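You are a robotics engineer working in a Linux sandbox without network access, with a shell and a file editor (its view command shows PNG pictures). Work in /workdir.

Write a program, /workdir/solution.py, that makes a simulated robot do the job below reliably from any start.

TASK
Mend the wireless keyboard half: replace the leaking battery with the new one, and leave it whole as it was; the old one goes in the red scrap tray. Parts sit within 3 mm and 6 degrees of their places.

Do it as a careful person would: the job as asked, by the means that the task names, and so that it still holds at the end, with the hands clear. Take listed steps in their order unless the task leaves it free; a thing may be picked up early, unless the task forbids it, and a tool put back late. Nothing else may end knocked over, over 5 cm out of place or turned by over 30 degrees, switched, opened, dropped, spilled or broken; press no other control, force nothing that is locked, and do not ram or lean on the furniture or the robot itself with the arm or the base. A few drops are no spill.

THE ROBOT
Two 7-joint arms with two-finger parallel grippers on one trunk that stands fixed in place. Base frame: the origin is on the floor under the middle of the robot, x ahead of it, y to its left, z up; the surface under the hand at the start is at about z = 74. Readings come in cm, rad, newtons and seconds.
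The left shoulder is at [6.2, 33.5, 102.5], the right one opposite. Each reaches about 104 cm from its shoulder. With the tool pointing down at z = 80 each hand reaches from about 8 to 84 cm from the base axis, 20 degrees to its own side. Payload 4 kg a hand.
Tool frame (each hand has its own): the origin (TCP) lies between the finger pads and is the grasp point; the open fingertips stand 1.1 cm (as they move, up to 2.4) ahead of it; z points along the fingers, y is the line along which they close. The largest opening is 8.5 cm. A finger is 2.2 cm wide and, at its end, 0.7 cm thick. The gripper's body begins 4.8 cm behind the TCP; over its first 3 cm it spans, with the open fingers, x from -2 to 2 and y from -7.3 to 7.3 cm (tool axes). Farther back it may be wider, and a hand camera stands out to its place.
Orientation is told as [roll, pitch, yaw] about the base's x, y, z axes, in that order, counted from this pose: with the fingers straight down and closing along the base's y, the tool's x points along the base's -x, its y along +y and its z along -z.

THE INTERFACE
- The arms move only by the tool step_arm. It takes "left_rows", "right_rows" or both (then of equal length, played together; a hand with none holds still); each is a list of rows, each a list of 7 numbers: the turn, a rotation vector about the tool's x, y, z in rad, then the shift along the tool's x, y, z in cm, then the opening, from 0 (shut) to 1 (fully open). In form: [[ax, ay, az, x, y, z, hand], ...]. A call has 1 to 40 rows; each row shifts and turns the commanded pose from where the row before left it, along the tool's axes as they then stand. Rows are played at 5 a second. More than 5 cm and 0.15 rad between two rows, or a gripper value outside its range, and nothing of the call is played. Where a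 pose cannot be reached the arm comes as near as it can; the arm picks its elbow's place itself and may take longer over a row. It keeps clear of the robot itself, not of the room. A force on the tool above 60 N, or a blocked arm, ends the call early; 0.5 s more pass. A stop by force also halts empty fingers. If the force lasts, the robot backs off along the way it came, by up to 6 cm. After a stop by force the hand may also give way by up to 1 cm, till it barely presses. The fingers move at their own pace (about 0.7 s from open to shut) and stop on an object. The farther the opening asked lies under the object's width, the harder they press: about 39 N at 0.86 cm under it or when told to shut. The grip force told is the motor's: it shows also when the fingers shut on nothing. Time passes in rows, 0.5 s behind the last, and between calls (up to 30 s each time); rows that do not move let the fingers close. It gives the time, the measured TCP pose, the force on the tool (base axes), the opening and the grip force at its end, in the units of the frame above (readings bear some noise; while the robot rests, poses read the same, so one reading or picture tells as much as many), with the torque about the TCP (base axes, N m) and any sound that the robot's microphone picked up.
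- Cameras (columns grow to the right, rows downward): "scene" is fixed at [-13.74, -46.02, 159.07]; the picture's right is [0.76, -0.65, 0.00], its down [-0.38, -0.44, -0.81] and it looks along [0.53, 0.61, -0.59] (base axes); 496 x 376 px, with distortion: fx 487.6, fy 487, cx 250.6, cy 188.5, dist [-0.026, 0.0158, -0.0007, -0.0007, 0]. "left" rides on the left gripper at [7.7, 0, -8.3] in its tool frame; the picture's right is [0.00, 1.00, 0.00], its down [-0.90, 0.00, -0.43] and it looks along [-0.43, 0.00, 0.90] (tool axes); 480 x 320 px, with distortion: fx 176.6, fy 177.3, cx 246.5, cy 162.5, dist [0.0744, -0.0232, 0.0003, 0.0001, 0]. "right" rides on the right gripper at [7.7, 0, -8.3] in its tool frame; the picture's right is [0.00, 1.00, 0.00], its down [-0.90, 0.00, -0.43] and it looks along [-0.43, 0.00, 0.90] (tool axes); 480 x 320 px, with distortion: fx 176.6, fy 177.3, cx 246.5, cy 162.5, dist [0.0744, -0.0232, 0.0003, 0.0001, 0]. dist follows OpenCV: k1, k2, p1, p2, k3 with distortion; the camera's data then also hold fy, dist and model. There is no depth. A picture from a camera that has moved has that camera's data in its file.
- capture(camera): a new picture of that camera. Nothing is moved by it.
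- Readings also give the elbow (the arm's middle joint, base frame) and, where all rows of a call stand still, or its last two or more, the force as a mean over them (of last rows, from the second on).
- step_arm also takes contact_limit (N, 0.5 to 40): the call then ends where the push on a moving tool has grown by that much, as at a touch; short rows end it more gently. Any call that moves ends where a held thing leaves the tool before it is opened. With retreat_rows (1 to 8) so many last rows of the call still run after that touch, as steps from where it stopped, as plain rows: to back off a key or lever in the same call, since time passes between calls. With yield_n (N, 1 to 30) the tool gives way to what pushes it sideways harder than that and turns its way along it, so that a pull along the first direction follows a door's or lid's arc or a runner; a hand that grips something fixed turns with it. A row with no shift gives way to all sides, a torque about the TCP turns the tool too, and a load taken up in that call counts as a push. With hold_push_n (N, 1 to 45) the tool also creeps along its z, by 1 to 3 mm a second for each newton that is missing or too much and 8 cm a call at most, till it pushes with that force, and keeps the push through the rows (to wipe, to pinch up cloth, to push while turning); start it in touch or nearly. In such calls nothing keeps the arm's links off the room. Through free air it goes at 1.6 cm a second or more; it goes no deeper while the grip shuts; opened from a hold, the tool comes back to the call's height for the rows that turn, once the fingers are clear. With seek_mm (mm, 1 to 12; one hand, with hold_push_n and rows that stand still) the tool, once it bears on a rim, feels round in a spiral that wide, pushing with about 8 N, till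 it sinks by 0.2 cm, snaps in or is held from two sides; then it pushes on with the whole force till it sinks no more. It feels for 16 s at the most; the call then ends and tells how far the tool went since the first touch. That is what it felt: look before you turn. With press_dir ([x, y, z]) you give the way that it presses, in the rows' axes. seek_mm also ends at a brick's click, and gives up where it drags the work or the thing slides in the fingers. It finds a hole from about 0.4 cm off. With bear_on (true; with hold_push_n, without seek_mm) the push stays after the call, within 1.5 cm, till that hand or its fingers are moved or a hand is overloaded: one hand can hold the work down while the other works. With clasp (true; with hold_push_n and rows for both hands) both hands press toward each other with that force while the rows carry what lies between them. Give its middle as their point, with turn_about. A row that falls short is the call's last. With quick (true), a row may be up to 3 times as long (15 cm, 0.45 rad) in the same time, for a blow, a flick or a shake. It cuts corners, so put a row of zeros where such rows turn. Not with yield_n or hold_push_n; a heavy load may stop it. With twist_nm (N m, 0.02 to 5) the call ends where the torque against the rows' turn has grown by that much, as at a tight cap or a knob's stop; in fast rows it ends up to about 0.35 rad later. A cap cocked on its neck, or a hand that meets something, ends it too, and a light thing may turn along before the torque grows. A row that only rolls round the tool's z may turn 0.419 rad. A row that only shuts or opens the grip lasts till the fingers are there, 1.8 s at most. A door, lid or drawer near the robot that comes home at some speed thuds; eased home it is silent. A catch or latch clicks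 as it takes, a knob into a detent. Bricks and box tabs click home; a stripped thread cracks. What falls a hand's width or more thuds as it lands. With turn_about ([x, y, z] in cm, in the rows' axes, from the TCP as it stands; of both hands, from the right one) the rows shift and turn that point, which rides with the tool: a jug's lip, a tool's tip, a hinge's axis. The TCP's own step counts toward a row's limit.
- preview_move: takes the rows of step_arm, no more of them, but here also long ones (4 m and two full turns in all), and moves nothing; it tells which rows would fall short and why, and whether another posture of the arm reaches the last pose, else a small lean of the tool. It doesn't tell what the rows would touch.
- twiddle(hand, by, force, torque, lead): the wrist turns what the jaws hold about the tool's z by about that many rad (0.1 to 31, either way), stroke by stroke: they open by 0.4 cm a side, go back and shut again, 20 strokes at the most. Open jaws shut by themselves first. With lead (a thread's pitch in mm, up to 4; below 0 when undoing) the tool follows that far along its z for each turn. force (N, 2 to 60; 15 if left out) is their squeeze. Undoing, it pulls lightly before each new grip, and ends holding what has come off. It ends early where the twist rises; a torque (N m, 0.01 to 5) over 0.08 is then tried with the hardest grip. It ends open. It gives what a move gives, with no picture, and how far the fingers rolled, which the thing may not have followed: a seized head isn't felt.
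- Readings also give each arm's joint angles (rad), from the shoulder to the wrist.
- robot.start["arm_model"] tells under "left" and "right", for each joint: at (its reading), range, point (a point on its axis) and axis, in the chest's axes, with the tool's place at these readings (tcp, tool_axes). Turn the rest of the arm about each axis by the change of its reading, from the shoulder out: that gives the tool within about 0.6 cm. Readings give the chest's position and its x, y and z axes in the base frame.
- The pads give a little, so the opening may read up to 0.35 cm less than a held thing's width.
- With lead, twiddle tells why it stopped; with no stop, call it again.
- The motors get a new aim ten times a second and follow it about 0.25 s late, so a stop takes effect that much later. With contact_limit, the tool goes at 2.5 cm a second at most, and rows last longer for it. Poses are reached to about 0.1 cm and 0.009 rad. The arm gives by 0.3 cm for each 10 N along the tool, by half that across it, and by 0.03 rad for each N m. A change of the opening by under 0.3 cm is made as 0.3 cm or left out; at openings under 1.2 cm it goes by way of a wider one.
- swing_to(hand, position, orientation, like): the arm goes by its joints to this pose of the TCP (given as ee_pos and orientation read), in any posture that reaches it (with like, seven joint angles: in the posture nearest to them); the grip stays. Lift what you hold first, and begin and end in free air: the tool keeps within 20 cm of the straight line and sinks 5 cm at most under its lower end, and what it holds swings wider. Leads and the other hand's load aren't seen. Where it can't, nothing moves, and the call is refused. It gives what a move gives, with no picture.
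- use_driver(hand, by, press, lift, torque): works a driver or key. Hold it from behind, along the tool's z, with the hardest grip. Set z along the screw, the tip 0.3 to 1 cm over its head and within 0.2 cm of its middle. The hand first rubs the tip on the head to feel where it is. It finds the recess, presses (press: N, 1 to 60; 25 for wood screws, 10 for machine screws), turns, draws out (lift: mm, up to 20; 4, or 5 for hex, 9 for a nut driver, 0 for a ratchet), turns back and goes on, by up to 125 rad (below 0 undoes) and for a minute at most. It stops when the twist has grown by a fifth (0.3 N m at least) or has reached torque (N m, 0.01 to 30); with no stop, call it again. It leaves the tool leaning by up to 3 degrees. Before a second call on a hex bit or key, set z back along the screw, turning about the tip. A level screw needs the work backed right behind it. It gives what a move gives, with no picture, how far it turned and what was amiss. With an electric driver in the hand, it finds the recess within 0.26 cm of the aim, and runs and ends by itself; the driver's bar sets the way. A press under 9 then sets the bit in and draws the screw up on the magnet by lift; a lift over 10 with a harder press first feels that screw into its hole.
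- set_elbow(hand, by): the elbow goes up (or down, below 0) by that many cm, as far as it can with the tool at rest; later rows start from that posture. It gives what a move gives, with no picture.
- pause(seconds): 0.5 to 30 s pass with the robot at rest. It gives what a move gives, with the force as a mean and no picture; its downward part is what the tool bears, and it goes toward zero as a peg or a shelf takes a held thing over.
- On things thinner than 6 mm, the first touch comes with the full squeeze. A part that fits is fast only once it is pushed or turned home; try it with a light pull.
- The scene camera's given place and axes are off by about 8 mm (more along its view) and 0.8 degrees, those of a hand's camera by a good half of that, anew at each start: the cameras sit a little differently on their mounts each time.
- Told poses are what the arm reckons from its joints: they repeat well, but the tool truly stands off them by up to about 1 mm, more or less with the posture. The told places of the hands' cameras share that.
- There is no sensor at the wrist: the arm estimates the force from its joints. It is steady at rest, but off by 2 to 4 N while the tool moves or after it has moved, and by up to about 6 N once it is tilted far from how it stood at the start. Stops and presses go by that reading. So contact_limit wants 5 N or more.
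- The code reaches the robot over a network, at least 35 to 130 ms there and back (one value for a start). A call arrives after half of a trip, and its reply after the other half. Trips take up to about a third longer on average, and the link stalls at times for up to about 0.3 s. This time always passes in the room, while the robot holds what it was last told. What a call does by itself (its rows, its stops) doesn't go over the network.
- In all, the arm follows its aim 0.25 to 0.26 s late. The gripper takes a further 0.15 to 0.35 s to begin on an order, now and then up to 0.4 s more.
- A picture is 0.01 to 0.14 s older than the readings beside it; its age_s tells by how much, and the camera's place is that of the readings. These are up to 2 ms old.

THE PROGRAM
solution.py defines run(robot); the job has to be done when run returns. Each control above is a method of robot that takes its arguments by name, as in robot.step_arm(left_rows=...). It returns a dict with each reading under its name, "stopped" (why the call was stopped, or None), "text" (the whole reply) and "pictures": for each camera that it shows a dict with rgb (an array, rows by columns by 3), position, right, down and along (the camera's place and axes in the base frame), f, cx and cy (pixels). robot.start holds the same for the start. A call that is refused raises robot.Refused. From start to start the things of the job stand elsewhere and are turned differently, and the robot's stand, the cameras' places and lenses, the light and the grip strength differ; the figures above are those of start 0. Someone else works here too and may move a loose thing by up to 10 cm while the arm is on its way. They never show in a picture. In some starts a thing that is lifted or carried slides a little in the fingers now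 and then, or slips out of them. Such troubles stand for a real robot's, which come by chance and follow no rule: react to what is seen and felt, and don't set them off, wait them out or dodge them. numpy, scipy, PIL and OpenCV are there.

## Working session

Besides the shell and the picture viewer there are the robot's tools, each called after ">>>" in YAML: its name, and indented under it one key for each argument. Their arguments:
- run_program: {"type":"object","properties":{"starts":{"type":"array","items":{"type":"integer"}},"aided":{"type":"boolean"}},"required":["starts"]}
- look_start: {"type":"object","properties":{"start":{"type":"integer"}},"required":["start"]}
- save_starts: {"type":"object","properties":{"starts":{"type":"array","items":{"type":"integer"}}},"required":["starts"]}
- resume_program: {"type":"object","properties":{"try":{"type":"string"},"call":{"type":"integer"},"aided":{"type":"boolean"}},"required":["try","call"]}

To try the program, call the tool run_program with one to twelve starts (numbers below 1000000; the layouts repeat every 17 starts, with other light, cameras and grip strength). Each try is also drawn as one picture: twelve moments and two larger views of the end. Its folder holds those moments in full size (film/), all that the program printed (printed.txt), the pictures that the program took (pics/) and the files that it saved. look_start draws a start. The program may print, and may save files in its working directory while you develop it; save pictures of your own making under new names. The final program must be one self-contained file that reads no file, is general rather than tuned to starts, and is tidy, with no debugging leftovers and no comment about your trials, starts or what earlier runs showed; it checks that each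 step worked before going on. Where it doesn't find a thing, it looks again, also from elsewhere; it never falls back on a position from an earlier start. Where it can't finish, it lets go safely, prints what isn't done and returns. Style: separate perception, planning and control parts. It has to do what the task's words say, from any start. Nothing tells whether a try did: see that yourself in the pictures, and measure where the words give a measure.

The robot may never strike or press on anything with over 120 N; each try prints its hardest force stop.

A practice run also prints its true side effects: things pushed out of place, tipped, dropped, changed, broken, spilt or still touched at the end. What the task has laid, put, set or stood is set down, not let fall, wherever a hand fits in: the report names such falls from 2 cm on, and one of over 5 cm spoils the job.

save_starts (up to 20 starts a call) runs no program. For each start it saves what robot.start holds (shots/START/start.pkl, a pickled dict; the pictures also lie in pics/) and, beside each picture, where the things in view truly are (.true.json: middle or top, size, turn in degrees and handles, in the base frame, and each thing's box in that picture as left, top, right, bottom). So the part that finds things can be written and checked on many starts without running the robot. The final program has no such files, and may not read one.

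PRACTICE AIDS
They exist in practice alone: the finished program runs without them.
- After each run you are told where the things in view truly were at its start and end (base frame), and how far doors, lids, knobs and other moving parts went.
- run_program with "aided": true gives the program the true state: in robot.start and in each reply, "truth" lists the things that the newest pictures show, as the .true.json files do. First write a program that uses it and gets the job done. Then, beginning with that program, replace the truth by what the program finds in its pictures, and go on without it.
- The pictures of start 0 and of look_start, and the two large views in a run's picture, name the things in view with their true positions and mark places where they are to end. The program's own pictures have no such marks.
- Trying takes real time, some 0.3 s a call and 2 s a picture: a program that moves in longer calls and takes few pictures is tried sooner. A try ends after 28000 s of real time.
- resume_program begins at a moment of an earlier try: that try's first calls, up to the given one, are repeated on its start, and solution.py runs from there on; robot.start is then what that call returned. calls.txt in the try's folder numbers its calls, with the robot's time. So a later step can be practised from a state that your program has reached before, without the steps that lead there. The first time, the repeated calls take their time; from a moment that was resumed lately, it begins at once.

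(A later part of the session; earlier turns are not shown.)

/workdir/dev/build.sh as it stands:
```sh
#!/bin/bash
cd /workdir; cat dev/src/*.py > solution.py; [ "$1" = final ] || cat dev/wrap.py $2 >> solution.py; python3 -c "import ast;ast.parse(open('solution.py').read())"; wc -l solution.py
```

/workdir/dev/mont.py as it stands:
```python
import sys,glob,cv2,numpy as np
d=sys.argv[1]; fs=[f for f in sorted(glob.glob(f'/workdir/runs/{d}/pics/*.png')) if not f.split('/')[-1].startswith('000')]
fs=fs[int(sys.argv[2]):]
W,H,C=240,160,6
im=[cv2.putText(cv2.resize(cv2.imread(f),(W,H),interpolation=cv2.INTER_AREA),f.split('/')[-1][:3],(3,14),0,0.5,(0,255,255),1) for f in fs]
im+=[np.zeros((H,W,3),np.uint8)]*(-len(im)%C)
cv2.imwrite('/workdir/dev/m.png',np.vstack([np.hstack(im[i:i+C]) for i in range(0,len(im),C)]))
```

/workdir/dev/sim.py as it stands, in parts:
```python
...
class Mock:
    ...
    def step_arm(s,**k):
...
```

View /workdir/dev/m.png

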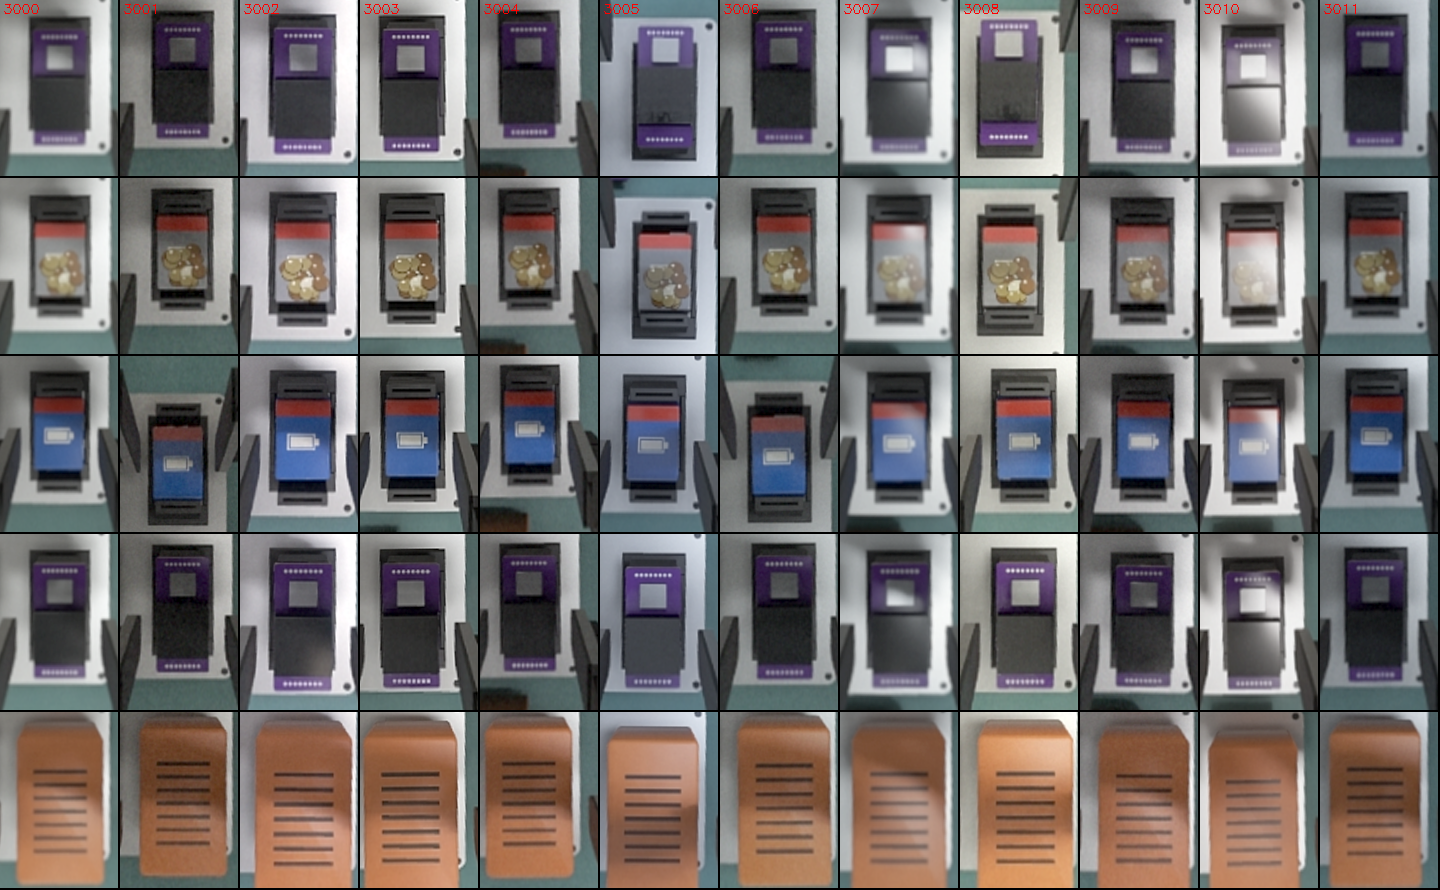

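>>> run_program:
  starts: [3012,3013,3014,3015,3016,3017,3018,3019,3020,3021,3022,3023]

```text
start 3012: the program ran to its end; ended at 317 s after 217 calls; force stops 0; side effects: none; picture: runs/039_start3012/film.png
truly, at the start (base frame, cm): wireless keyboard half middle [49.3, 26.9, 75.5], turned -60.0 degrees; new battery middle [55.4, 45.9, 74.5], turned 100.0 degrees; controller guard middle [52.1, 22.1, 77.1], turned -60.0 degrees; red scrap tray top [55.0, 10.0, 74.4], turned -90.0 degrees; macro pad board middle [46.8, -12.0, 76.4], turned -89.0 degrees; red scrap tray middle [55.0, 10.0, 75.2], turned -90.0 degrees; board rest middle [51.5, -12.0, 74.7], turned -90.0 degrees; four-key switch plate middle [56.2, -12.0, 75.7], turned -91.0 degrees
truly, at the end (base frame, cm): wireless keyboard half middle [49.3, 26.9, 75.5], turned -60.0 degrees; controller guard middle [52.1, 22.1, 77.1], turned -60.0 degrees; leaking battery middle [54.9, 10.1, 74.9], turned -91.0 degrees; red scrap tray top [55.0, 10.0, 74.4], turned -90.0 degrees; red scrap tray middle [55.0, 10.0, 75.2], turned -90.0 degrees; battery leaflet middle [71.1, 30.6, 87.3], turned -91.0 degrees; macro pad leaflet middle [73.7, -30.5, 87.3], turned -90.0 degrees; macro pad base middle [55.0, -32.5, 75.7], turned -90.0 degrees; four-key switch plate middle [56.2, -12.0, 75.7], turned -91.0 degrees; board rest middle [51.5, -12.0, 74.7], turned -90.0 degrees; macro pad board middle [46.8, -12.0, 76.4], turned -89.0 degrees
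The battery is replaced and the keyboard is whole.

start 3013: the program ran to its end; ended at 382 s after 250 calls; force stops 0; side effects: none; picture: runs/039_start3013/film.png
truly, at the start (base frame, cm): wireless keyboard half middle [36.4, 25.1, 75.5], turned -79.0 degrees; new battery middle [47.5, 21.1, 74.5], turned -5.0 degrees; controller guard middle [37.5, 19.6, 77.1], turned -79.0 degrees; red scrap tray top [45.0, 5.0, 74.4], turned -90.0 degrees; red scrap tray middle [45.0, 5.0, 75.2], turned -90.0 degrees; macro pad board middle [36.8, -17.0, 76.4], turned -89.0 degrees; board rest middle [41.5, -17.0, 74.7], turned -90.0 degrees; four-key switch plate middle [46.2, -17.0, 75.7], turned -91.0 degrees; battery leaflet middle [63.6, 20.0, 87.3], turned -90.0 degrees
truly, at the end (base frame, cm): wireless keyboard half middle [36.4, 25.1, 75.5], turned -79.0 degrees; controller guard middle [37.5, 19.7, 77.1], turned -79.0 degrees; leaking battery middle [45.0, 5.1, 74.9], turned -91.0 degrees; red scrap tray top [45.0, 5.0, 74.4], turned -90.0 degrees; macro pad leaflet middle [63.7, -35.5, 87.3], turned -90.0 degrees; red scrap tray middle [45.0, 5.0, 75.2], turned -90.0 degrees; battery leaflet middle [63.6, 20.0, 87.3], turned -90.0 degrees; macro pad base middle [45.0, -37.5, 75.7], turned -90.0 degrees; four-key switch plate middle [46.2, -17.0, 75.7], turned -91.0 degrees; board rest middle [41.5, -17.0, 74.7], turned -90.0 degrees; macro pad board middle [36.8, -17.0, 76.4], turned -89.0 degrees
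The battery is replaced and the keyboard is whole.

start 3014: the program ran to its end; ended at 294 s after 205 calls; force stops 0; side effects: none; picture: runs/039_start3014/film.png
truly, at the start (base frame, cm): wireless keyboard half middle [73.5, -9.4, 75.5], turned -143.0 degrees; new battery middle [88.2, -10.7, 74.5], turned 175.0 degrees; controller guard middle [69.0, -12.7, 77.1], turned -143.0 degrees; red scrap tray top [74.7, -26.9, 74.4], turned 40.0 degrees; macro pad board middle [49.3, -38.1, 76.4], turned -134.0 degrees; board rest middle [52.7, -41.4, 74.7], turned -135.0 degrees; four-key switch plate middle [56.0, -44.7, 75.7], turned -136.0 degrees; macro pad base middle [40.6, -58.3, 75.7], turned -135.0 degrees; macro pad leaflet middle [55.3, -70.1, 87.3], turned -135.0 degrees; red scrap tray middle [74.7, -26.9, 75.2], turned 40.0 degrees
truly, at the end (base frame, cm): wireless keyboard half middle [73.5, -9.4, 75.5], turned -143.0 degrees; new battery middle [69.0, -12.7, 76.2], turned -143.0 degrees; controller guard middle [69.0, -12.7, 77.1], turned -143.0 degrees; leaking battery middle [74.9, -27.0, 74.9], turned -140.0 degrees; red scrap tray top [74.7, -26.9, 74.4], turned 40.0 degrees; red scrap tray middle [74.7, -26.9, 75.2], turned 40.0 degrees; battery leaflet middle [95.9, -28.7, 87.3], turned -135.0 degrees; macro pad board middle [49.3, -38.1, 76.4], turned -134.0 degrees; board rest middle [52.7, -41.4, 74.7], turned -135.0 degrees; four-key switch plate middle [56.0, -44.7, 75.7], turned -136.0 degrees
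The battery is replaced and the keyboard is whole.

start 3015: the program ran to its end; ended at 407 s after 280 calls; force stops 0; side effects: none; picture: runs/039_start3015/film.png
truly, at the start (base frame, cm): wireless keyboard half middle [57.8, 22.8, 75.5], turned -67.0 degrees; new battery middle [61.7, 40.9, 74.5], turned 76.0 degrees; controller guard middle [60.0, 17.7, 77.1], turned -67.0 degrees; red scrap tray top [60.0, 5.0, 74.4], turned -90.0 degrees; macro pad board middle [51.8, -17.0, 76.4], turned -89.0 degrees; board rest middle [56.5, -17.0, 74.7], turned -90.0 degrees; red scrap tray middle [60.0, 5.0, 75.2], turned -90.0 degrees; four-key switch plate middle [61.2, -17.0, 75.7], turned -91.0 degrees; macro pad base middle [60.0, -37.5, 75.7], turned -90.0 degrees; battery leaflet middle [78.1, 22.8, 87.3], turned -90.0 degrees
truly, at the end (base frame, cm): wireless keyboard half middle [57.8, 22.8, 75.5], turned -67.0 degrees; controller guard middle [60.0, 17.7, 77.1], turned -67.0 degrees; leaking battery middle [59.6, 5.0, 74.9], turned -90.0 degrees; red scrap tray top [60.0, 5.0, 74.4], turned -90.0 degrees; battery leaflet middle [78.1, 22.8, 87.3], turned -90.0 degrees; red scrap tray middle [60.0, 5.0, 75.2], turned -90.0 degrees; macro pad base middle [60.0, -37.5, 75.7], turned -90.0 degrees; macro pad leaflet middle [78.7, -35.5, 87.3], turned -90.0 degrees; macro pad board middle [51.8, -17.0, 76.4], turned -89.0 degrees; four-key switch plate middle [61.2, -17.0, 75.7], turned -91.0 degrees; board rest middle [56.5, -17.0, 74.7], turned -90.0 degrees
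The battery is replaced and the keyboard is whole.

start 3016: the program ran to its end; ended at 617 s after 372 calls; force stops 0; side effects: none; picture: runs/039_start3016/film.png
truly, at the start (base frame, cm): wireless keyboard half middle [37.6, 24.4, 75.5], turned -91.0 degrees; new battery middle [48.5, 31.8, 74.5], turned 107.0 degrees; controller guard middle [37.6, 18.8, 77.1], turned -91.0 degrees; red scrap tray top [45.0, 5.0, 74.4], turned -90.0 degrees; red scrap tray middle [45.0, 5.0, 75.2], turned -90.0 degrees; macro pad board middle [36.8, -17.0, 76.4], turned -89.0 degrees; four-key switch plate middle [46.2, -17.0, 75.7], turned -91.0 degrees; board rest middle [41.5, -17.0, 74.7], turned -90.0 degrees; battery leaflet middle [63.7, 22.5, 87.3], turned -90.0 degrees
truly, at the end (base frame, cm): wireless keyboard half middle [33.1, 6.3, 75.5], turned -92.0 degrees; controller guard middle [32.9, 0.7, 77.1], turned -92.0 degrees; leaking battery middle [44.9, 5.1, 74.9], turned -90.0 degrees; red scrap tray top [45.0, 5.0, 74.4], turned -90.0 degrees; red scrap tray middle [45.0, 5.0, 75.2], turned -90.0 degrees; macro pad board middle [36.8, -17.0, 76.4], turned -89.0 degrees; board rest middle [41.5, -17.0, 74.7], turned -90.0 degrees; macro pad leaflet middle [63.7, -35.5, 87.3], turned -90.0 degrees; four-key switch plate middle [46.2, -17.0, 75.7], turned -91.0 degrees; macro pad base middle [45.0, -37.5, 75.7], turned -90.0 degrees; battery leaflet middle [63.7, 22.5, 87.3], turned -90.0 degrees
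The battery is replaced and the keyboard is whole.

start 3017: the program ran to its end; ended at 284 s after 203 calls; force stops 0; side effects: none; picture: runs/039_start3017/film.png
truly, at the start (base frame, cm): wireless keyboard half middle [55.0, 23.9, 75.5], turned -80.0 degrees; new battery middle [45.5, 41.6, 74.5], turned 88.0 degrees; controller guard middle [56.0, 18.4, 77.1], turned -80.0 degrees; red scrap tray top [60.0, 5.0, 74.4], turned -90.0 degrees; macro pad board middle [51.8, -17.0, 76.4], turned -89.0 degrees; red scrap tray middle [60.0, 5.0, 75.2], turned -90.0 degrees; board rest middle [56.5, -17.0, 74.7], turned -90.0 degrees; four-key switch plate middle [61.2, -17.0, 75.7], turned -91.0 degrees
truly, at the end (base frame, cm): wireless keyboard half middle [55.0, 23.9, 75.5], turned -80.0 degrees; controller guard middle [56.0, 18.4, 77.1], turned -80.0 degrees; leaking battery middle [59.8, 5.1, 74.9], turned -90.0 degrees; red scrap tray top [60.0, 5.0, 74.4], turned -90.0 degrees; red scrap tray middle [60.0, 5.0, 75.2], turned -90.0 degrees; battery leaflet middle [78.0, 23.6, 87.3], turned -92.0 degrees; macro pad base middle [60.0, -37.5, 75.7], turned -90.0 degrees; macro pad leaflet middle [78.7, -35.5, 87.3], turned -90.0 degrees; macro pad board middle [51.8, -17.0, 76.4], turned -89.0 degrees; four-key switch plate middle [61.2, -17.0, 75.7], turned -91.0 degrees; board rest middle [56.5, -17.0, 74.7], turned -90.0 degrees
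The battery is replaced and the keyboard is whole.

start 3018: the program ran to its end; ended at 180 s after 85 calls; force stops 0; side effects: none; picture: runs/039_start3018/film.png
truly, at the start (base frame, cm): wireless keyboard half middle [44.7, 26.9, 75.5], turned -93.0 degrees; new battery middle [48.2, 44.5, 74.5], turned 92.0 degrees; controller guard middle [44.4, 21.3, 77.1], turned -93.0 degrees; red scrap tray top [50.0, 10.0, 74.4], turned -90.0 degrees; macro pad board middle [41.8, -12.0, 76.4], turned -89.0 degrees; board rest middle [46.5, -12.0, 74.7], turned -90.0 degrees; red scrap tray middle [50.0, 10.0, 75.2], turned -90.0 degrees; four-key switch plate middle [51.2, -12.0, 75.7], turned -91.0 degrees; battery leaflet middle [66.3, 28.4, 87.3], turned -89.0 degrees; macro pad base middle [50.0, -32.5, 75.7], turned -90.0 degrees
truly, at the end (base frame, cm): wireless keyboard half middle [44.7, 26.9, 75.5], turned -93.0 degrees; new battery middle [53.2, 46.9, 74.5], turned 98.0 degrees; controller board middle [38.1, 4.5, 74.7], turned -93.0 degrees; controller guard middle [39.0, 12.4, 75.4], turned -93.0 degrees; leaking battery middle [49.7, 10.0, 74.9], turned -90.0 degrees; red scrap tray top [50.0, 10.0, 74.4], turned -90.0 degrees; battery leaflet middle [66.3, 28.4, 87.3], turned -89.0 degrees; macro pad leaflet middle [68.7, -30.5, 87.3], turned -90.0 degrees; macro pad base middle [50.0, -32.5, 75.7], turned -90.0 degrees; four-key switch plate middle [51.2, -12.0, 75.7], turned -91.0 degrees; board rest middle [46.5, -12.0, 74.7], turned -90.0 degrees; macro pad board middle [41.8, -12.0, 76.4], turned -89.0 degrees; red scrap tray middle [50.0, 10.0, 75.2], turned -90.0 degrees
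Stopped: there is no room to grip the new battery. Not done: put the new battery in; click the controller board back on; click the guard back on.

start 3019: the program ran to its end; ended at 279 s after 189 calls; force stops 0; side effects: none; picture: runs/039_start3019/film.png
truly, at the start (base frame, cm): wireless keyboard half middle [48.9, 29.0, 75.5], turned -83.0 degrees; new battery middle [61.4, 24.2, 74.5], turned 145.0 degrees; controller guard middle [49.5, 23.5, 77.1], turned -83.0 degrees; red scrap tray top [60.0, 10.0, 74.4], turned -90.0 degrees; macro pad board middle [51.8, -12.0, 76.4], turned -89.0 degrees; board rest middle [56.5, -12.0, 74.7], turned -90.0 degrees; red scrap tray middle [60.0, 10.0, 75.2], turned -90.0 degrees; four-key switch plate middle [61.2, -12.0, 75.7], turned -91.0 degrees
truly, at the end (base frame, cm): wireless keyboard half middle [48.9, 29.0, 75.5], turned -83.0 degrees; controller guard middle [49.5, 23.5, 77.1], turned -83.0 degrees; leaking battery middle [60.0, 10.1, 74.9], turned -90.0 degrees; red scrap tray top [60.0, 10.0, 74.4], turned -90.0 degrees; red scrap tray middle [60.0, 10.0, 75.2], turned -90.0 degrees; battery leaflet middle [77.0, 22.9, 87.3], turned -93.0 degrees; macro pad base middle [60.0, -32.5, 75.7], turned -90.0 degrees; macro pad leaflet middle [78.7, -30.5, 87.3], turned -90.0 degrees; macro pad board middle [51.8, -12.0, 76.4], turned -89.0 degrees; board rest middle [56.5, -12.0, 74.7], turned -90.0 degrees; four-key switch plate middle [61.2, -12.0, 75.7], turned -91.0 degrees
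The battery is replaced and the keyboard is whole.

start 3020: the program ran to its end; ended at 318 s after 204 calls; force stops 0; side effects: none; picture: runs/039_start3020/film.png
truly, at the start (base frame, cm): wireless keyboard half middle [54.1, 21.6, 75.5], turned -100.0 degrees; new battery middle [49.5, 36.1, 74.5], turned 46.0 degrees; controller guard middle [53.1, 16.1, 77.1], turned -100.0 degrees; red scrap tray top [55.0, 5.0, 74.4], turned -90.0 degrees; red scrap tray middle [55.0, 5.0, 75.2], turned -90.0 degrees; macro pad board middle [46.8, -17.0, 76.4], turned -89.0 degrees; battery leaflet middle [72.2, 21.9, 87.3], turned -90.0 degrees; board rest middle [51.5, -17.0, 74.7], turned -90.0 degrees; four-key switch plate middle [56.2, -17.0, 75.7], turned -91.0 degrees
truly, at the end (base frame, cm): wireless keyboard half middle [54.1, 21.6, 75.5], turned -100.0 degrees; controller guard middle [53.2, 16.1, 77.1], turned -100.0 degrees; leaking battery middle [54.9, 5.2, 74.9], turned -90.0 degrees; red scrap tray top [55.0, 5.0, 74.4], turned -90.0 degrees; red scrap tray middle [55.0, 5.0, 75.2], turned -90.0 degrees; battery leaflet middle [72.2, 21.9, 87.3], turned -90.0 degrees; macro pad leaflet middle [73.7, -35.5, 87.3], turned -90.0 degrees; macro pad base middle [55.0, -37.5, 75.7], turned -90.0 degrees; four-key switch plate middle [56.2, -17.0, 75.7], turned -91.0 degrees; board rest middle [51.5, -17.0, 74.7], turned -90.0 degrees; macro pad board middle [46.8, -17.0, 76.4], turned -89.0 degrees
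The battery is replaced and the keyboard is whole.

start 3021: the program ran to its end; ended at 305 s after 205 calls; force stops 0; side effects: none; picture: runs/039_start3021/film.png
truly, at the start (base frame, cm): wireless keyboard half middle [65.4, 33.7, 75.5], turned -100.0 degrees; new battery middle [64.0, 48.4, 74.5], turned -141.0 degrees; controller guard middle [64.5, 28.2, 77.1], turned -100.0 degrees; red scrap tray top [65.0, 15.0, 74.4], turned -90.0 degrees; macro pad board middle [56.8, -7.0, 76.4], turned -89.0 degrees; board rest middle [61.5, -7.0, 74.7], turned -90.0 degrees; four-key switch plate middle [66.2, -7.0, 75.7], turned -91.0 degrees; red scrap tray middle [65.0, 15.0, 75.2], turned -90.0 degrees; macro pad base middle [65.0, -27.5, 75.7], turned -90.0 degrees
truly, at the end (base frame, cm): wireless keyboard half middle [65.4, 33.7, 75.5], turned -100.0 degrees; controller guard middle [64.4, 28.2, 77.1], turned -100.0 degrees; leaking battery middle [65.0, 15.2, 74.9], turned -91.0 degrees; red scrap tray top [65.0, 15.0, 74.4], turned -90.0 degrees; red scrap tray middle [65.0, 15.0, 75.2], turned -90.0 degrees; battery leaflet middle [83.8, 33.0, 87.3], turned -90.0 degrees; macro pad base middle [65.0, -27.5, 75.7], turned -90.0 degrees; four-key switch plate middle [66.2, -7.0, 75.7], turned -91.0 degrees; macro pad leaflet middle [83.7, -25.5, 87.3], turned -90.0 degrees; board rest middle [61.5, -7.0, 74.7], turned -90.0 degrees; macro pad board middle [56.8, -7.0, 76.4], turned -89.0 degrees
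The battery is replaced and the keyboard is whole.

start 3022: the program ran to its end; ended at 250 s after 180 calls; force stops 0; side effects: none; picture: runs/039_start3022/film.png
truly, at the start (base frame, cm): wireless keyboard half middle [49.8, 33.2, 75.5], turned -126.0 degrees; new battery middle [54.4, 50.4, 74.5], turned 86.0 degrees; controller guard middle [46.5, 28.7, 77.1], turned -126.0 degrees; red scrap tray top [55.0, 15.0, 74.4], turned -90.0 degrees; macro pad board middle [46.8, -7.0, 76.4], turned -89.0 degrees; red scrap tray middle [55.0, 15.0, 75.2], turned -90.0 degrees; board rest middle [51.5, -7.0, 74.7], turned -90.0 degrees; four-key switch plate middle [56.2, -7.0, 75.7], turned -91.0 degrees; macro pad base middle [55.0, -27.5, 75.7], turned -90.0 degrees; battery leaflet middle [72.2, 32.6, 87.3], turned -89.0 degrees
truly, at the end (base frame, cm): wireless keyboard half middle [49.8, 33.2, 75.5], turned -126.0 degrees; controller guard middle [46.5, 28.7, 77.1], turned -126.0 degrees; red scrap tray middle [55.0, 15.0, 75.2], turned -90.0 degrees; macro pad base middle [55.0, -27.5, 75.7], turned -90.0 degrees; macro pad leaflet middle [73.7, -25.5, 87.3], turned -90.0 degrees; battery leaflet middle [72.2, 32.6, 87.3], turned -89.0 degrees; four-key switch plate middle [56.2, -7.0, 75.7], turned -91.0 degrees; board rest middle [51.5, -7.0, 74.7], turned -90.0 degrees; macro pad board middle [46.8, -7.0, 76.4], turned -89.0 degrees
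The battery is replaced and the keyboard is whole.

start 3023: the program ran to its end; ended at 267 s after 178 calls; force stops 0; side effects: none; picture: runs/039_start3023/film.png
truly, at the start (base frame, cm): wireless keyboard half middle [47.6, 23.2, 75.5], turned -96.0 degrees; new battery middle [58.1, 28.4, 74.5], turned 82.0 degrees; controller guard middle [47.1, 17.6, 77.1], turned -96.0 degrees; red scrap tray top [55.0, 5.0, 74.4], turned -90.0 degrees; red scrap tray middle [55.0, 5.0, 75.2], turned -90.0 degrees; macro pad board middle [46.8, -17.0, 76.4], turned -89.0 degrees; board rest middle [51.5, -17.0, 74.7], turned -90.0 degrees; four-key switch plate middle [56.2, -17.0, 75.7], turned -91.0 degrees; battery leaflet middle [73.4, 22.0, 87.3], turned -90.0 degrees
truly, at the end (base frame, cm): wireless keyboard half middle [47.6, 23.2, 75.5], turned -96.0 degrees; controller guard middle [47.1, 17.6, 77.1], turned -96.0 degrees; leaking battery middle [54.9, 5.1, 74.9], turned -90.0 degrees; red scrap tray top [55.0, 5.0, 74.4], turned -90.0 degrees; red scrap tray middle [55.0, 5.0, 75.2], turned -90.0 degrees; battery leaflet middle [73.4, 22.0, 87.3], turned -90.0 degrees; macro pad base middle [55.0, -37.5, 75.7], turned -90.0 degrees; macro pad leaflet middle [73.7, -35.5, 87.3], turned -90.0 degrees; four-key switch plate middle [56.2, -17.0, 75.7], turned -91.0 degrees; macro pad board middle [46.8, -17.0, 76.4], turned -89.0 degrees; board rest middle [51.5, -17.0, 74.7], turned -90.0 degrees
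The battery is replaced and the keyboard is whole.
```

View /workdir/runs/039_start3016/film.png

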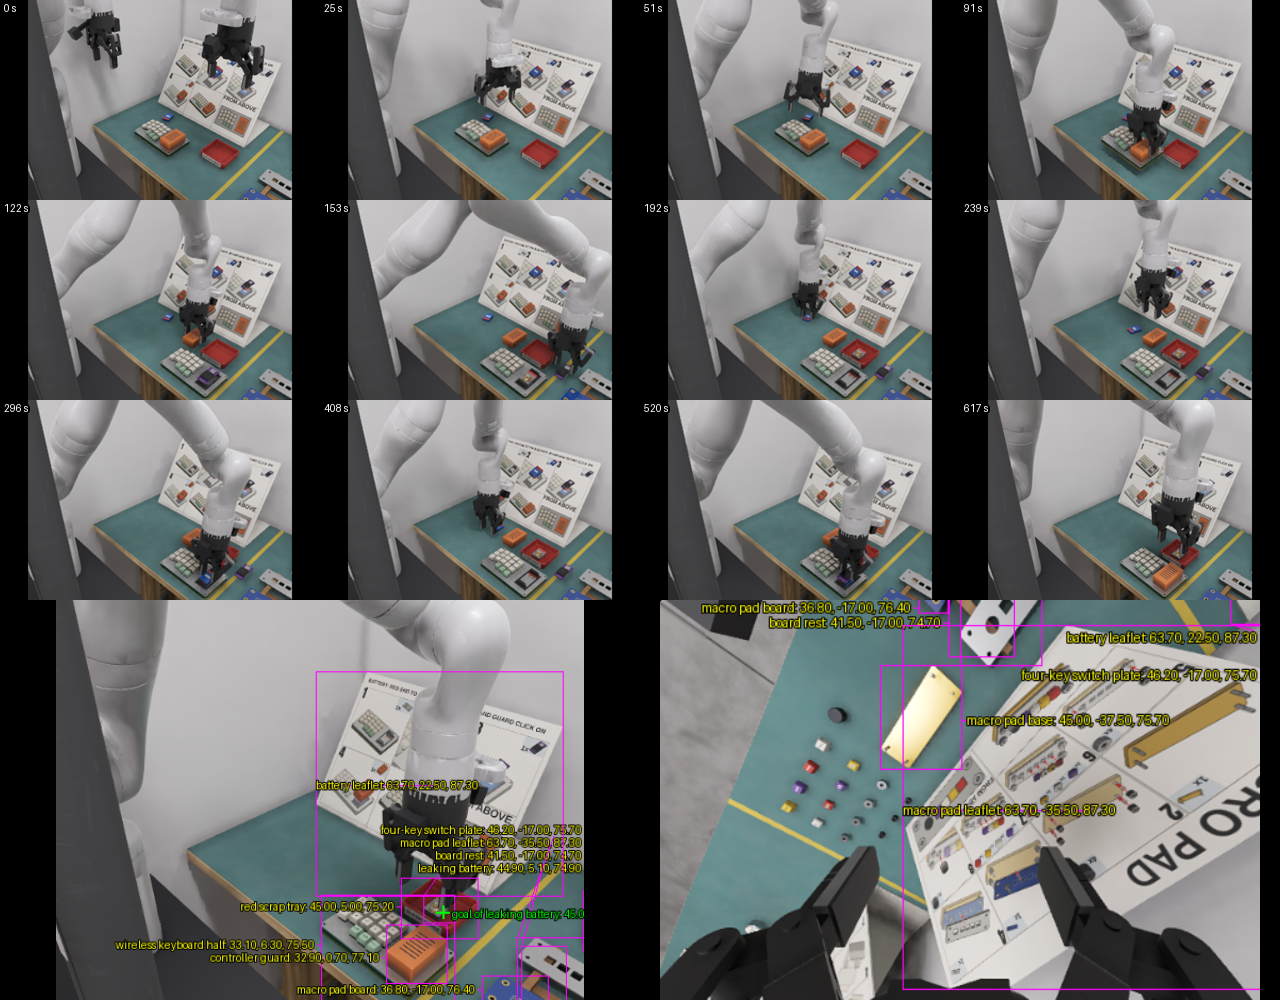

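```bash
cd /workdir && cp -r dev/src dev/bak/src_039 && cp solution.py dev/bak/solution_039.py && sed -i 's/fs=fs\[int(sys.argv\[2\]):\]/fs=fs[int(sys.argv[2]):int(sys.argv[3]) if len(sys.argv)>3 else None]/' dev/mont.py && ls runs/039_start3016/pics/*.png | wc -l && python3 dev/mont.py 039_start3016 4 34
```

```text
79
```

View /workdir/dev/m.png

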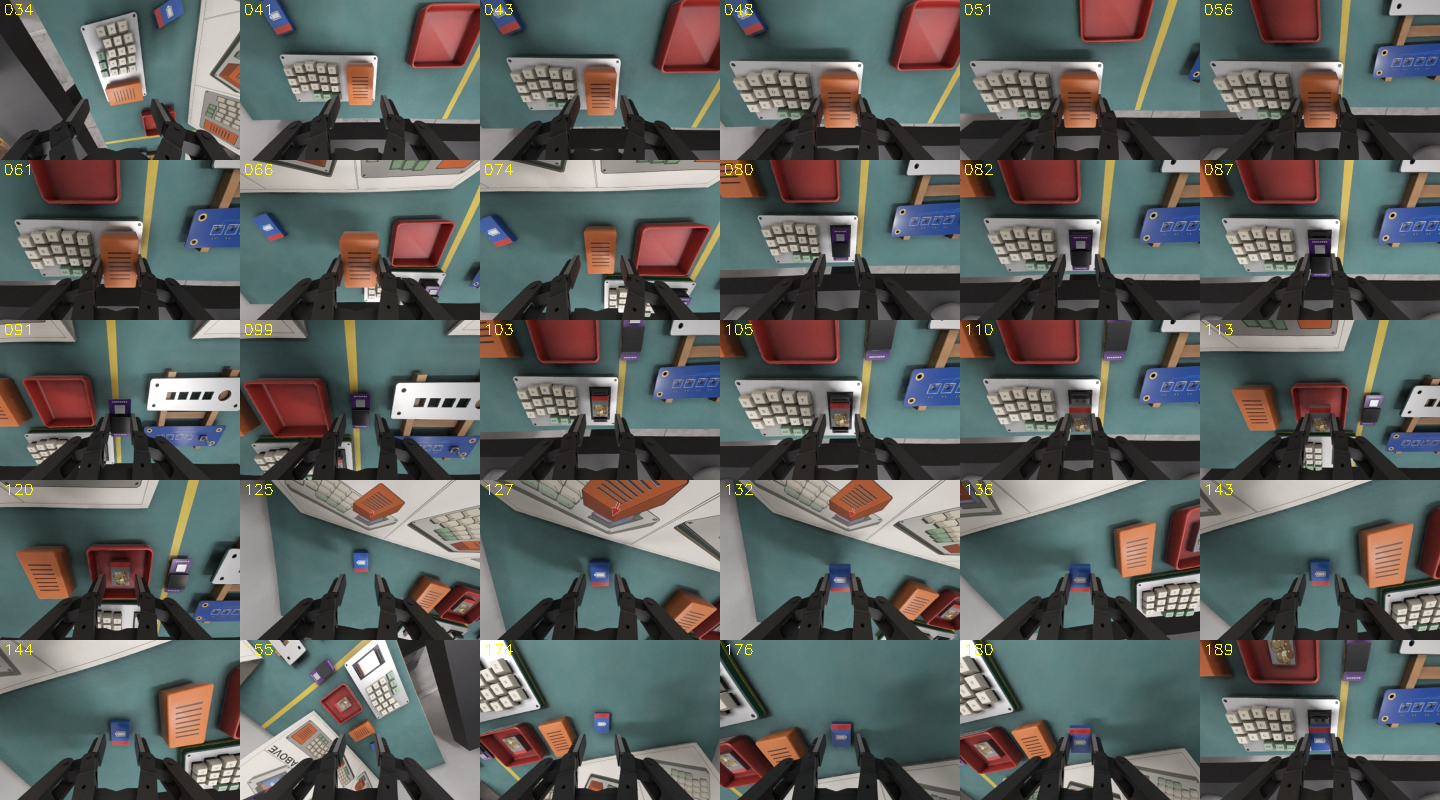

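```bash
cd /workdir && dev/build.sh && grep -h "pick/rise/move" runs/03[5-7]*/log.txt | grep -o "\['heard.*" | sort | uniq -c; grep -h "heard" runs/0[23]*/log.txt | awk '{print $4}' | sort | uniq -c;  grep -ho "heard[^']*" runs/*/log.txt | sort | uniq -c; ls dev; grep -h "pop" runs/037*/log.txt | cut -c1-150 | head -8
```

```text
1948 solution.py
     34 ['heard: pop']
      3 bring/pick/set_opening
      1 carry/travel/follow
    166 insert/push_home/move
    102 pick/grip/set_opening
     75 pick/rise/move
    240 heard: pop
    194 heard: snap
all_left.png
all_right.png
all_scene.png
audit.py
bak
bare.py
base.py
build.sh
c.py
c1.py
cal.py
cam.py
data.py
dbg.py
e1.py
e10.py
e2.py
e3.py
e4.py
e5.py
e6.py
e7.py
e8.py
e9.py
ed.py
felt.py
fit0.py
g1.py
inject.py
inject2.py
k1.py
lay.py
lg.sh
lib.py
loc.py
m.png
m2.png
mont.py
mos.py
o1.py
o2.py
p.sh
roll.py
s1.txt
s3.py
sim.py
sim1.py
sim2.py
sim2.txt
src
sum.sh
sw.py
sw2.py
t1.py
t2.py
t3.py
t4.py
ts.sh
tum.py
tum2.py
tum3.py
v.py
w.py
why.py
wrap.py
zoom.py
 38    74      step_arm pick/grip/set_opening [64.51, 28.07, 78.9] 171 F [-1.3, 3.4, -0.1] w 4.65 q5,7 [-0.6   0.48]  ['head pan, tilt: [0.4, 0.82]', 
 59   107      step_arm pick/grip/set_opening [64.56, 28.06, 79.33] 171 F [0.5, 2.1, -0.4] w 3.0 q5,7 [-0.68  0.53]  ['head pan, tilt: [0.4, 0.82]', '
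 39    74      step_arm pick/rise/move [46.47, 28.57, 82.07] -36 F [1.3, -1.7, -1.9] w 4.6 q5,7 [-0.78 -1.86]  ['heard: pop']
 56   100      step_arm pick/grip/set_opening [46.54, 28.65, 79.39] -36 F [3.1, 0.2, 0.7] w 3.0 q5,7 [-0.83 -1.83]  ['heard: pop']
 34    68      step_arm pick/grip/set_opening [47.11, 17.63, 79.02] 175 F [0.8, 3.6, 0.7] w 4.64 q5,7 [-0.75  0.42]  ['heard: pop']
 52    93      step_arm pick/grip/set_opening [47.1, 17.64, 79.47] 174 F [-2.2, 3.1, 1.0] w 3.0 q5,7 [-0.74  0.41]  ['heard: pop']
 34    92      step_arm pick/rise/move [55.67, 21.01, 82.11] -155 F [0.4, -0.1, 0.1] w 4.59 q5,7 [-0.59 -0.19]  ['heard: pop']
 55   121      step_arm pick/rise/move [55.66, 21.03, 80.84] -155 F [1.2, -0.1, -0.4] w 3.0 q5,7 [-0.73 -0.09]  ['heard: pop']
```

>>> run_program:
  starts: [3016]
  aided: true

```text
start 3016: the program ran to its end; ended at 268 s after 177 calls; force stops 0; side effects: none; picture: runs/040_start3016/film.png
truly, at the start (base frame, cm): wireless keyboard half middle [37.6, 24.4, 75.5], turned -91.0 degrees; new battery middle [48.5, 31.8, 74.5], turned 107.0 degrees; controller guard middle [37.6, 18.8, 77.1], turned -91.0 degrees; red scrap tray top [45.0, 5.0, 74.4], turned -90.0 degrees; red scrap tray middle [45.0, 5.0, 75.2], turned -90.0 degrees; macro pad board middle [36.8, -17.0, 76.4], turned -89.0 degrees; four-key switch plate middle [46.2, -17.0, 75.7], turned -91.0 degrees; board rest middle [41.5, -17.0, 74.7], turned -90.0 degrees; battery leaflet middle [63.7, 22.5, 87.3], turned -90.0 degrees
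truly, at the end (base frame, cm): wireless keyboard half middle [37.6, 24.4, 75.5], turned -91.0 degrees; controller guard middle [37.6, 18.8, 77.1], turned -91.0 degrees; leaking battery middle [44.8, 5.1, 74.9], turned -90.0 degrees; red scrap tray top [45.0, 5.0, 74.4], turned -90.0 degrees; red scrap tray middle [45.0, 5.0, 75.2], turned -90.0 degrees; macro pad leaflet middle [63.7, -35.5, 87.3], turned -90.0 degrees; battery leaflet middle [63.7, 22.5, 87.3], turned -90.0 degrees; macro pad base middle [45.0, -37.5, 75.7], turned -90.0 degrees; four-key switch plate middle [46.2, -17.0, 75.7], turned -91.0 degrees; board rest middle [41.5, -17.0, 74.7], turned -90.0 degrees; macro pad board middle [36.8, -17.0, 76.4], turned -89.0 degrees
The battery is replaced and the keyboard is whole.
```

```bash
cd /workdir && grep -H "carry/travel/follow.*heard" runs/*/log.txt | cut -c1-220; sed -n 30,58p runs/039_start3016/calls.txt | tr '\n' ';'; echo; grep -E "pick/|hold" runs/040_start3016/log.txt | head -16 | cut -c1-190; f=$(grep -l "carry/travel/follow.*heard" runs/*/log.txt | head -1); grep -B9 -A4 "carry/travel/follow.*heard" $f | cut -c1-190
```

```text
runs/023_start11/log.txt: 82   136      step_arm carry/travel/follow [44.43, 8.67, 81.39] 169 F [0.1, -0.2, -1.5] w 4.72 q5,7 [-0.68  0.23]  ['heard: pop']
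30 71.0 s step_arm;31 71.2 s capture;32 73.1 s step_arm;33 73.2 s capture;34 75.9 s step_arm;35 78.0 s step_arm;36 80.9 s step_arm;37 81.1 s capture;38 83.9 s step_arm;39 84.0 s capture;40 90.9 s step_arm;41 92.5 s step_arm;42 94.0 s step_arm;43 94.1 s capture;44 97.6 s step_arm;45 98.9 s step_arm;46 100.7 s step_arm;47 100.8 s capture;48 107.8 s step_arm;49 110.0 s step_arm;50 111.4 s step_arm;51 111.5 s capture;52 114.4 s step_arm;53 118.2 s step_arm;54 119.7 s step_arm;55 121.5 s step_arm;56 122.8 s step_arm;57 122.9 s capture;58 124.8 s step_arm;
 29    66      step_arm pick/approach/set_opening [37.54, 18.83, 83.73] 180 F [0.5, 1.1, 1.1] w 5.92 q5,7 [-0.74  0.37]  
 31    69      step_arm pick/grip/probe [37.56, 18.79, 81.07] 180 F [1.7, 1.0, -0.4] w 5.92 q5,7 [-0.83  0.45]  
 33    71      step_arm pick/grip/probe [37.54, 18.73, 78.77] 180 F [0.8, 1.1, -0.4] w 5.92 q5,7 [-0.92  0.52]  
 34    74      step_arm pick/grip/set_opening [37.59, 18.84, 78.82] 179 F [1.2, 1.0, -0.6] w 4.62 q5,7 [-0.92  0.52]  ['heard: pop']
 35    76      step_arm pick/rise/move [37.57, 18.75, 81.95] 179 F [0.5, 1.7, -0.7] w 4.59 q5,7 [-0.8   0.42]  
 36    76   hold guard [ 0.08  0.02 -0.14  0.53 -0.65  0.02] err [ 0.06 -0.1  -0.05  0.63 -0.77  0.29] tilt 0 seat [ 0.18  0.    2.99  0.53 -0.65 -0.09] 
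 38    78   hold guard [-0.05  0.01 -0.02  0.03  0.12 -0.1 ] err [ 0.08 -0.15 -0.13  0.66 -0.65  0.19] tilt 0  
 47    95      step_arm pick/approach/set_opening [37.51, 18.74, 83.23] 179 F [1.1, -0.2, 0.3] w 4.33 q5,7 [-0.76  0.39]  
 49    97      step_arm pick/grip/probe [37.53, 18.8, 80.74] 179 F [0.9, 0.4, 0.9] w 4.33 q5,7 [-0.84  0.45]  
 51    99      step_arm pick/grip/probe [37.55, 18.78, 79.3] 179 F [0.5, 0.4, 1.1] w 4.33 q5,7 [-0.89  0.49]  
 52   101      step_arm pick/grip/set_opening [37.53, 18.82, 79.31] 179 F [0.1, 3.1, 1.7] w 3.0 q5,7 [-0.89  0.49]  ['heard: pop']
 53   102      step_arm pick/rise/move [37.52, 18.78, 80.73] 179 F [0.2, 0.0, -0.5] w 3.0 q5,7 [-0.85  0.47]  
 54   102   hold board [ 0.07 -0.04  0.   -1.09  0.22 -0.02] err [ 0.   -0.11 -0.03 -1.02 -0.31  0.4 ] tilt 0 seat [ 0.13 -0.05  1.42 -1.03 -0.07 -0.02] 
 57   106   hold board [0.01 0.   0.06 0.23 0.67 0.06] err [ 0.04 -0.1   0.04 -0.63  0.7   0.46] tilt 0  
 68   124      step_arm pick/grip/probe [37.5, 18.86, 79.65] 180 F [0.9, -0.6, 1.2] w 4.29 q5,7 [-0.87  0.47]  
 70   126      step_arm pick/grip/probe [37.56, 18.77, 78.38] 179 F [-0.1, 0.4, 1.0] w 4.29 q5,7 [-0.91  0.51]  
 75   126   see guard err [-0.08 -0.    1.    0.02 -0.21 -0.51] tilt 0 loose 0.0s
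 75   126   grasp guard lean 0 axis 0 stance 0 tool 0 gap 0.65 final False
 76   128      step_arm pick/grip/move [53.11, 16.26, 82.29] 169 F [1.0, -0.7, 1.4] w 5.88 q5,7 [-0.65  0.38]  
 77   128   see guard err [-0.08 -0.    1.    0.02 -0.21 -0.51] tilt 0 loose 0.0s
 78   131      step_arm pick/grip/move [53.16, 16.16, 79.29] 169 F [-0.2, -0.4, 0.9] w 5.88 q5,7 [-0.68  0.41]  
 79   133      step_arm pick/grip/set_opening [53.16, 16.15, 79.33] 169 F [-0.3, -0.8, 0.7] w 4.64 q5,7 [-0.68  0.41]  
 80   134      step_arm pick/rise/move [53.14, 16.19, 81.39] 169 F [0.3, -0.2, -0.3] w 4.64 q5,7 [-0.66  0.39]  
 81   134 !! hold unmeasured guard [ 0.  0. -0.  0. -0. -0.] err [-0.12 -0.03  0.96  0.14 -0.21 -0.51] tilt 0 seat [ 0.03  0.    3.13  0.17 -0.19 -0.89] 
 82   134 !! MOVED tray [55.0, 5.0, 75.2] -90.0 -> [55.0, 4.5, 75.2] -86.0 0
 82   136      step_arm carry/travel/follow [44.43, 8.67, 81.39] 169 F [0.1, -0.2, -1.5] w 4.72 q5,7 [-0.68  0.23]  ['heard: pop']
 83   136 !! hold unmeasured guard [ 0.  0. -0.  0. -0. -0.] err [-0.09 -0.04  0.86  0.02 -0.21 -0.51] tilt 5  
 84   139      step_arm bring/put/move [44.47, 8.57, 77.78] 169 F [-0.4, 0.1, 2.7] w 4.72 q5,7 [-0.73  0.27]  
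 85   141      step_arm bring/put/move [44.52, 8.57, 77.4] 170 F [1.2, -0.8, 2.9] w 4.64 q5,7 [-0.74  0.28] stopped in row 8 (left hand): the force on the tool changed by as much 
 86   143      step_arm put/let_go/set_opening [44.41, 8.62, 77.4] 170 F [1.2, -0.7, 1.8] w 5.95 q5,7 [-0.74  0.28]  
```

```bash
cd /workdir && cat > solution.py <<'E'
import numpy as np
def show(tag,r):
    print(tag,r['left_ee_pos'],r['left_orientation'],'F',r['left_ft_force'],'M',r['left_moment'],'w',r['left_width'],r['stopped'] or '',[l for l in r['text'].splitlines() if 'heard' in l])
def run(robot):
    show('start',robot.start)
    show('pause',robot.pause(seconds=1))
    for i in range(8):
        show('up',robot.step_arm(left_rows=[[0,0,0,0,0,-0.15,0]]))
    show('pause',robot.pause(seconds=1))
    robot.capture(camera='scene'); robot.capture(camera='left')
E
```

```text
(no output)
```

>>> resume_program:
  try: "039_start3016"
  call: 35
  aided: true

```text
start 3016: the program ran to its end; ended at 90 s after 12 calls; force stops 0; side effects: wh guard is still touched; picture: runs/041_start3016/film.png
truly, at the start (base frame, cm): wireless keyboard half middle [37.6, 24.4, 75.5], turned -91.0 degrees; new battery middle [48.5, 31.8, 74.5], turned 107.0 degrees; controller guard middle [37.6, 18.8, 77.1], turned -91.0 degrees; red scrap tray top [45.0, 5.0, 74.4], turned -90.0 degrees; red scrap tray middle [45.0, 5.0, 75.2], turned -90.0 degrees; macro pad board middle [36.8, -17.0, 76.4], turned -89.0 degrees; four-key switch plate middle [46.2, -17.0, 75.7], turned -91.0 degrees; board rest middle [41.5, -17.0, 74.7], turned -90.0 degrees; battery leaflet middle [63.7, 22.5, 87.3], turned -90.0 degrees
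truly, at the end (base frame, cm): wireless keyboard half middle [37.7, 24.4, 75.5], turned -90.0 degrees; new battery middle [48.5, 31.8, 74.5], turned 107.0 degrees; controller guard middle [37.6, 18.7, 78.3], turned -91.0 degrees; red scrap tray top [45.0, 5.0, 74.4], turned -90.0 degrees; red scrap tray middle [45.0, 5.0, 75.2], turned -90.0 degrees; macro pad leaflet middle [63.7, -35.5, 87.3], turned -90.0 degrees; battery leaflet middle [63.7, 22.5, 87.3], turned -90.0 degrees; macro pad base middle [45.0, -37.5, 75.7], turned -90.0 degrees; four-key switch plate middle [46.2, -17.0, 75.7], turned -91.0 degrees; macro pad board middle [36.8, -17.0, 76.4], turned -89.0 degrees; board rest middle [41.5, -17.0, 74.7], turned -90.0 degrees
start [37.49, 18.84, 78.87] [0.001, 0.003, 3.133] F [0.8, 2.3, 3.5] M [-0.13, -0.01, 0.01] w 4.59  []
pause [37.49, 18.84, 78.87] [0.001, 0.003, 3.133] F [0.9, 2.3, 3.7] M [-0.16, -0.01, 0.0] w 4.59  []
up [37.49, 18.84, 78.87] [0.0, 0.003, 3.133] F [0.1, 3.1, -1.6] M [-0.18, -0.03, 0.03] w 4.59  []
up [37.49, 18.84, 78.87] [0.0, 0.003, 3.133] F [0.2, 3.2, -5.2] M [-0.18, -0.03, -0.02] w 4.59  []
up [37.48, 18.81, 79.2] [0.001, 0.003, 3.133] F [0.6, -0.2, -0.2] M [-0.04, -0.08, -0.02] w 4.59  ['heard: pop']
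up [37.46, 18.81, 79.35] [0.001, 0.003, 3.133] F [0.7, -0.5, -0.9] M [0.01, -0.09, -0.02] w 4.59  []
up [37.47, 18.81, 79.54] [0.001, 0.003, 3.133] F [0.4, 0.0, -0.9] M [-0.08, -0.11, -0.06] w 4.59  []
up [37.49, 18.8, 79.72] [0.001, 0.003, 3.133] F [0.2, -0.3, -1.4] M [-0.06, -0.25, -0.07] w 4.59  []
up [37.47, 18.8, 79.82] [0.001, 0.003, 3.133] F [0.3, -0.2, -1.3] M [-0.04, -0.24, -0.06] w 4.59  []
up [37.53, 18.74, 80.03] [0.001, 0.003, 3.133] F [0.1, 0.2, -1.1] M [-0.06, -0.28, -0.08] w 4.59  []
pause [37.54, 18.76, 80.02] [0.001, 0.003, 3.133] F [0.1, 0.2, -1.1] M [-0.07, -0.26, -0.1] w 4.59  []
```

```bash
cd /workdir && cat > solution.py <<'E'
import numpy as np
def show(tag,r):
    print(tag,r['left_ee_pos'],r['left_orientation'],'F',r['left_ft_force'],'M',r['left_moment'],'w',r['left_width'],r['stopped'] or '',[l for l in r['text'].splitlines() if 'heard' in l])
def tr(r):
    for t in r['truth']:
        if isinstance(t,dict) and t.get('name') in('wireless keyboard half','controller guard'): print('   ',t['name'],t.get('centre'),t.get('yaw'),t.get('tilt'))
def run(robot):
    show('start',robot.start)
    show('pause',robot.pause(seconds=1))
    tr(robot.capture(camera='left'))
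    show('down',robot.step_arm(left_rows=[[0,0,0,0,0,0.3,0]]*14,contact_limit=12))
    tr(robot.capture(camera='left'))
    for i in range(12):
        show('up',robot.step_arm(left_rows=[[0,0,0,0,0,-0.1,0]]))
    show('pause',robot.pause(seconds=1))
    tr(robot.capture(camera='left'))
E
```

```text
(no output)
```

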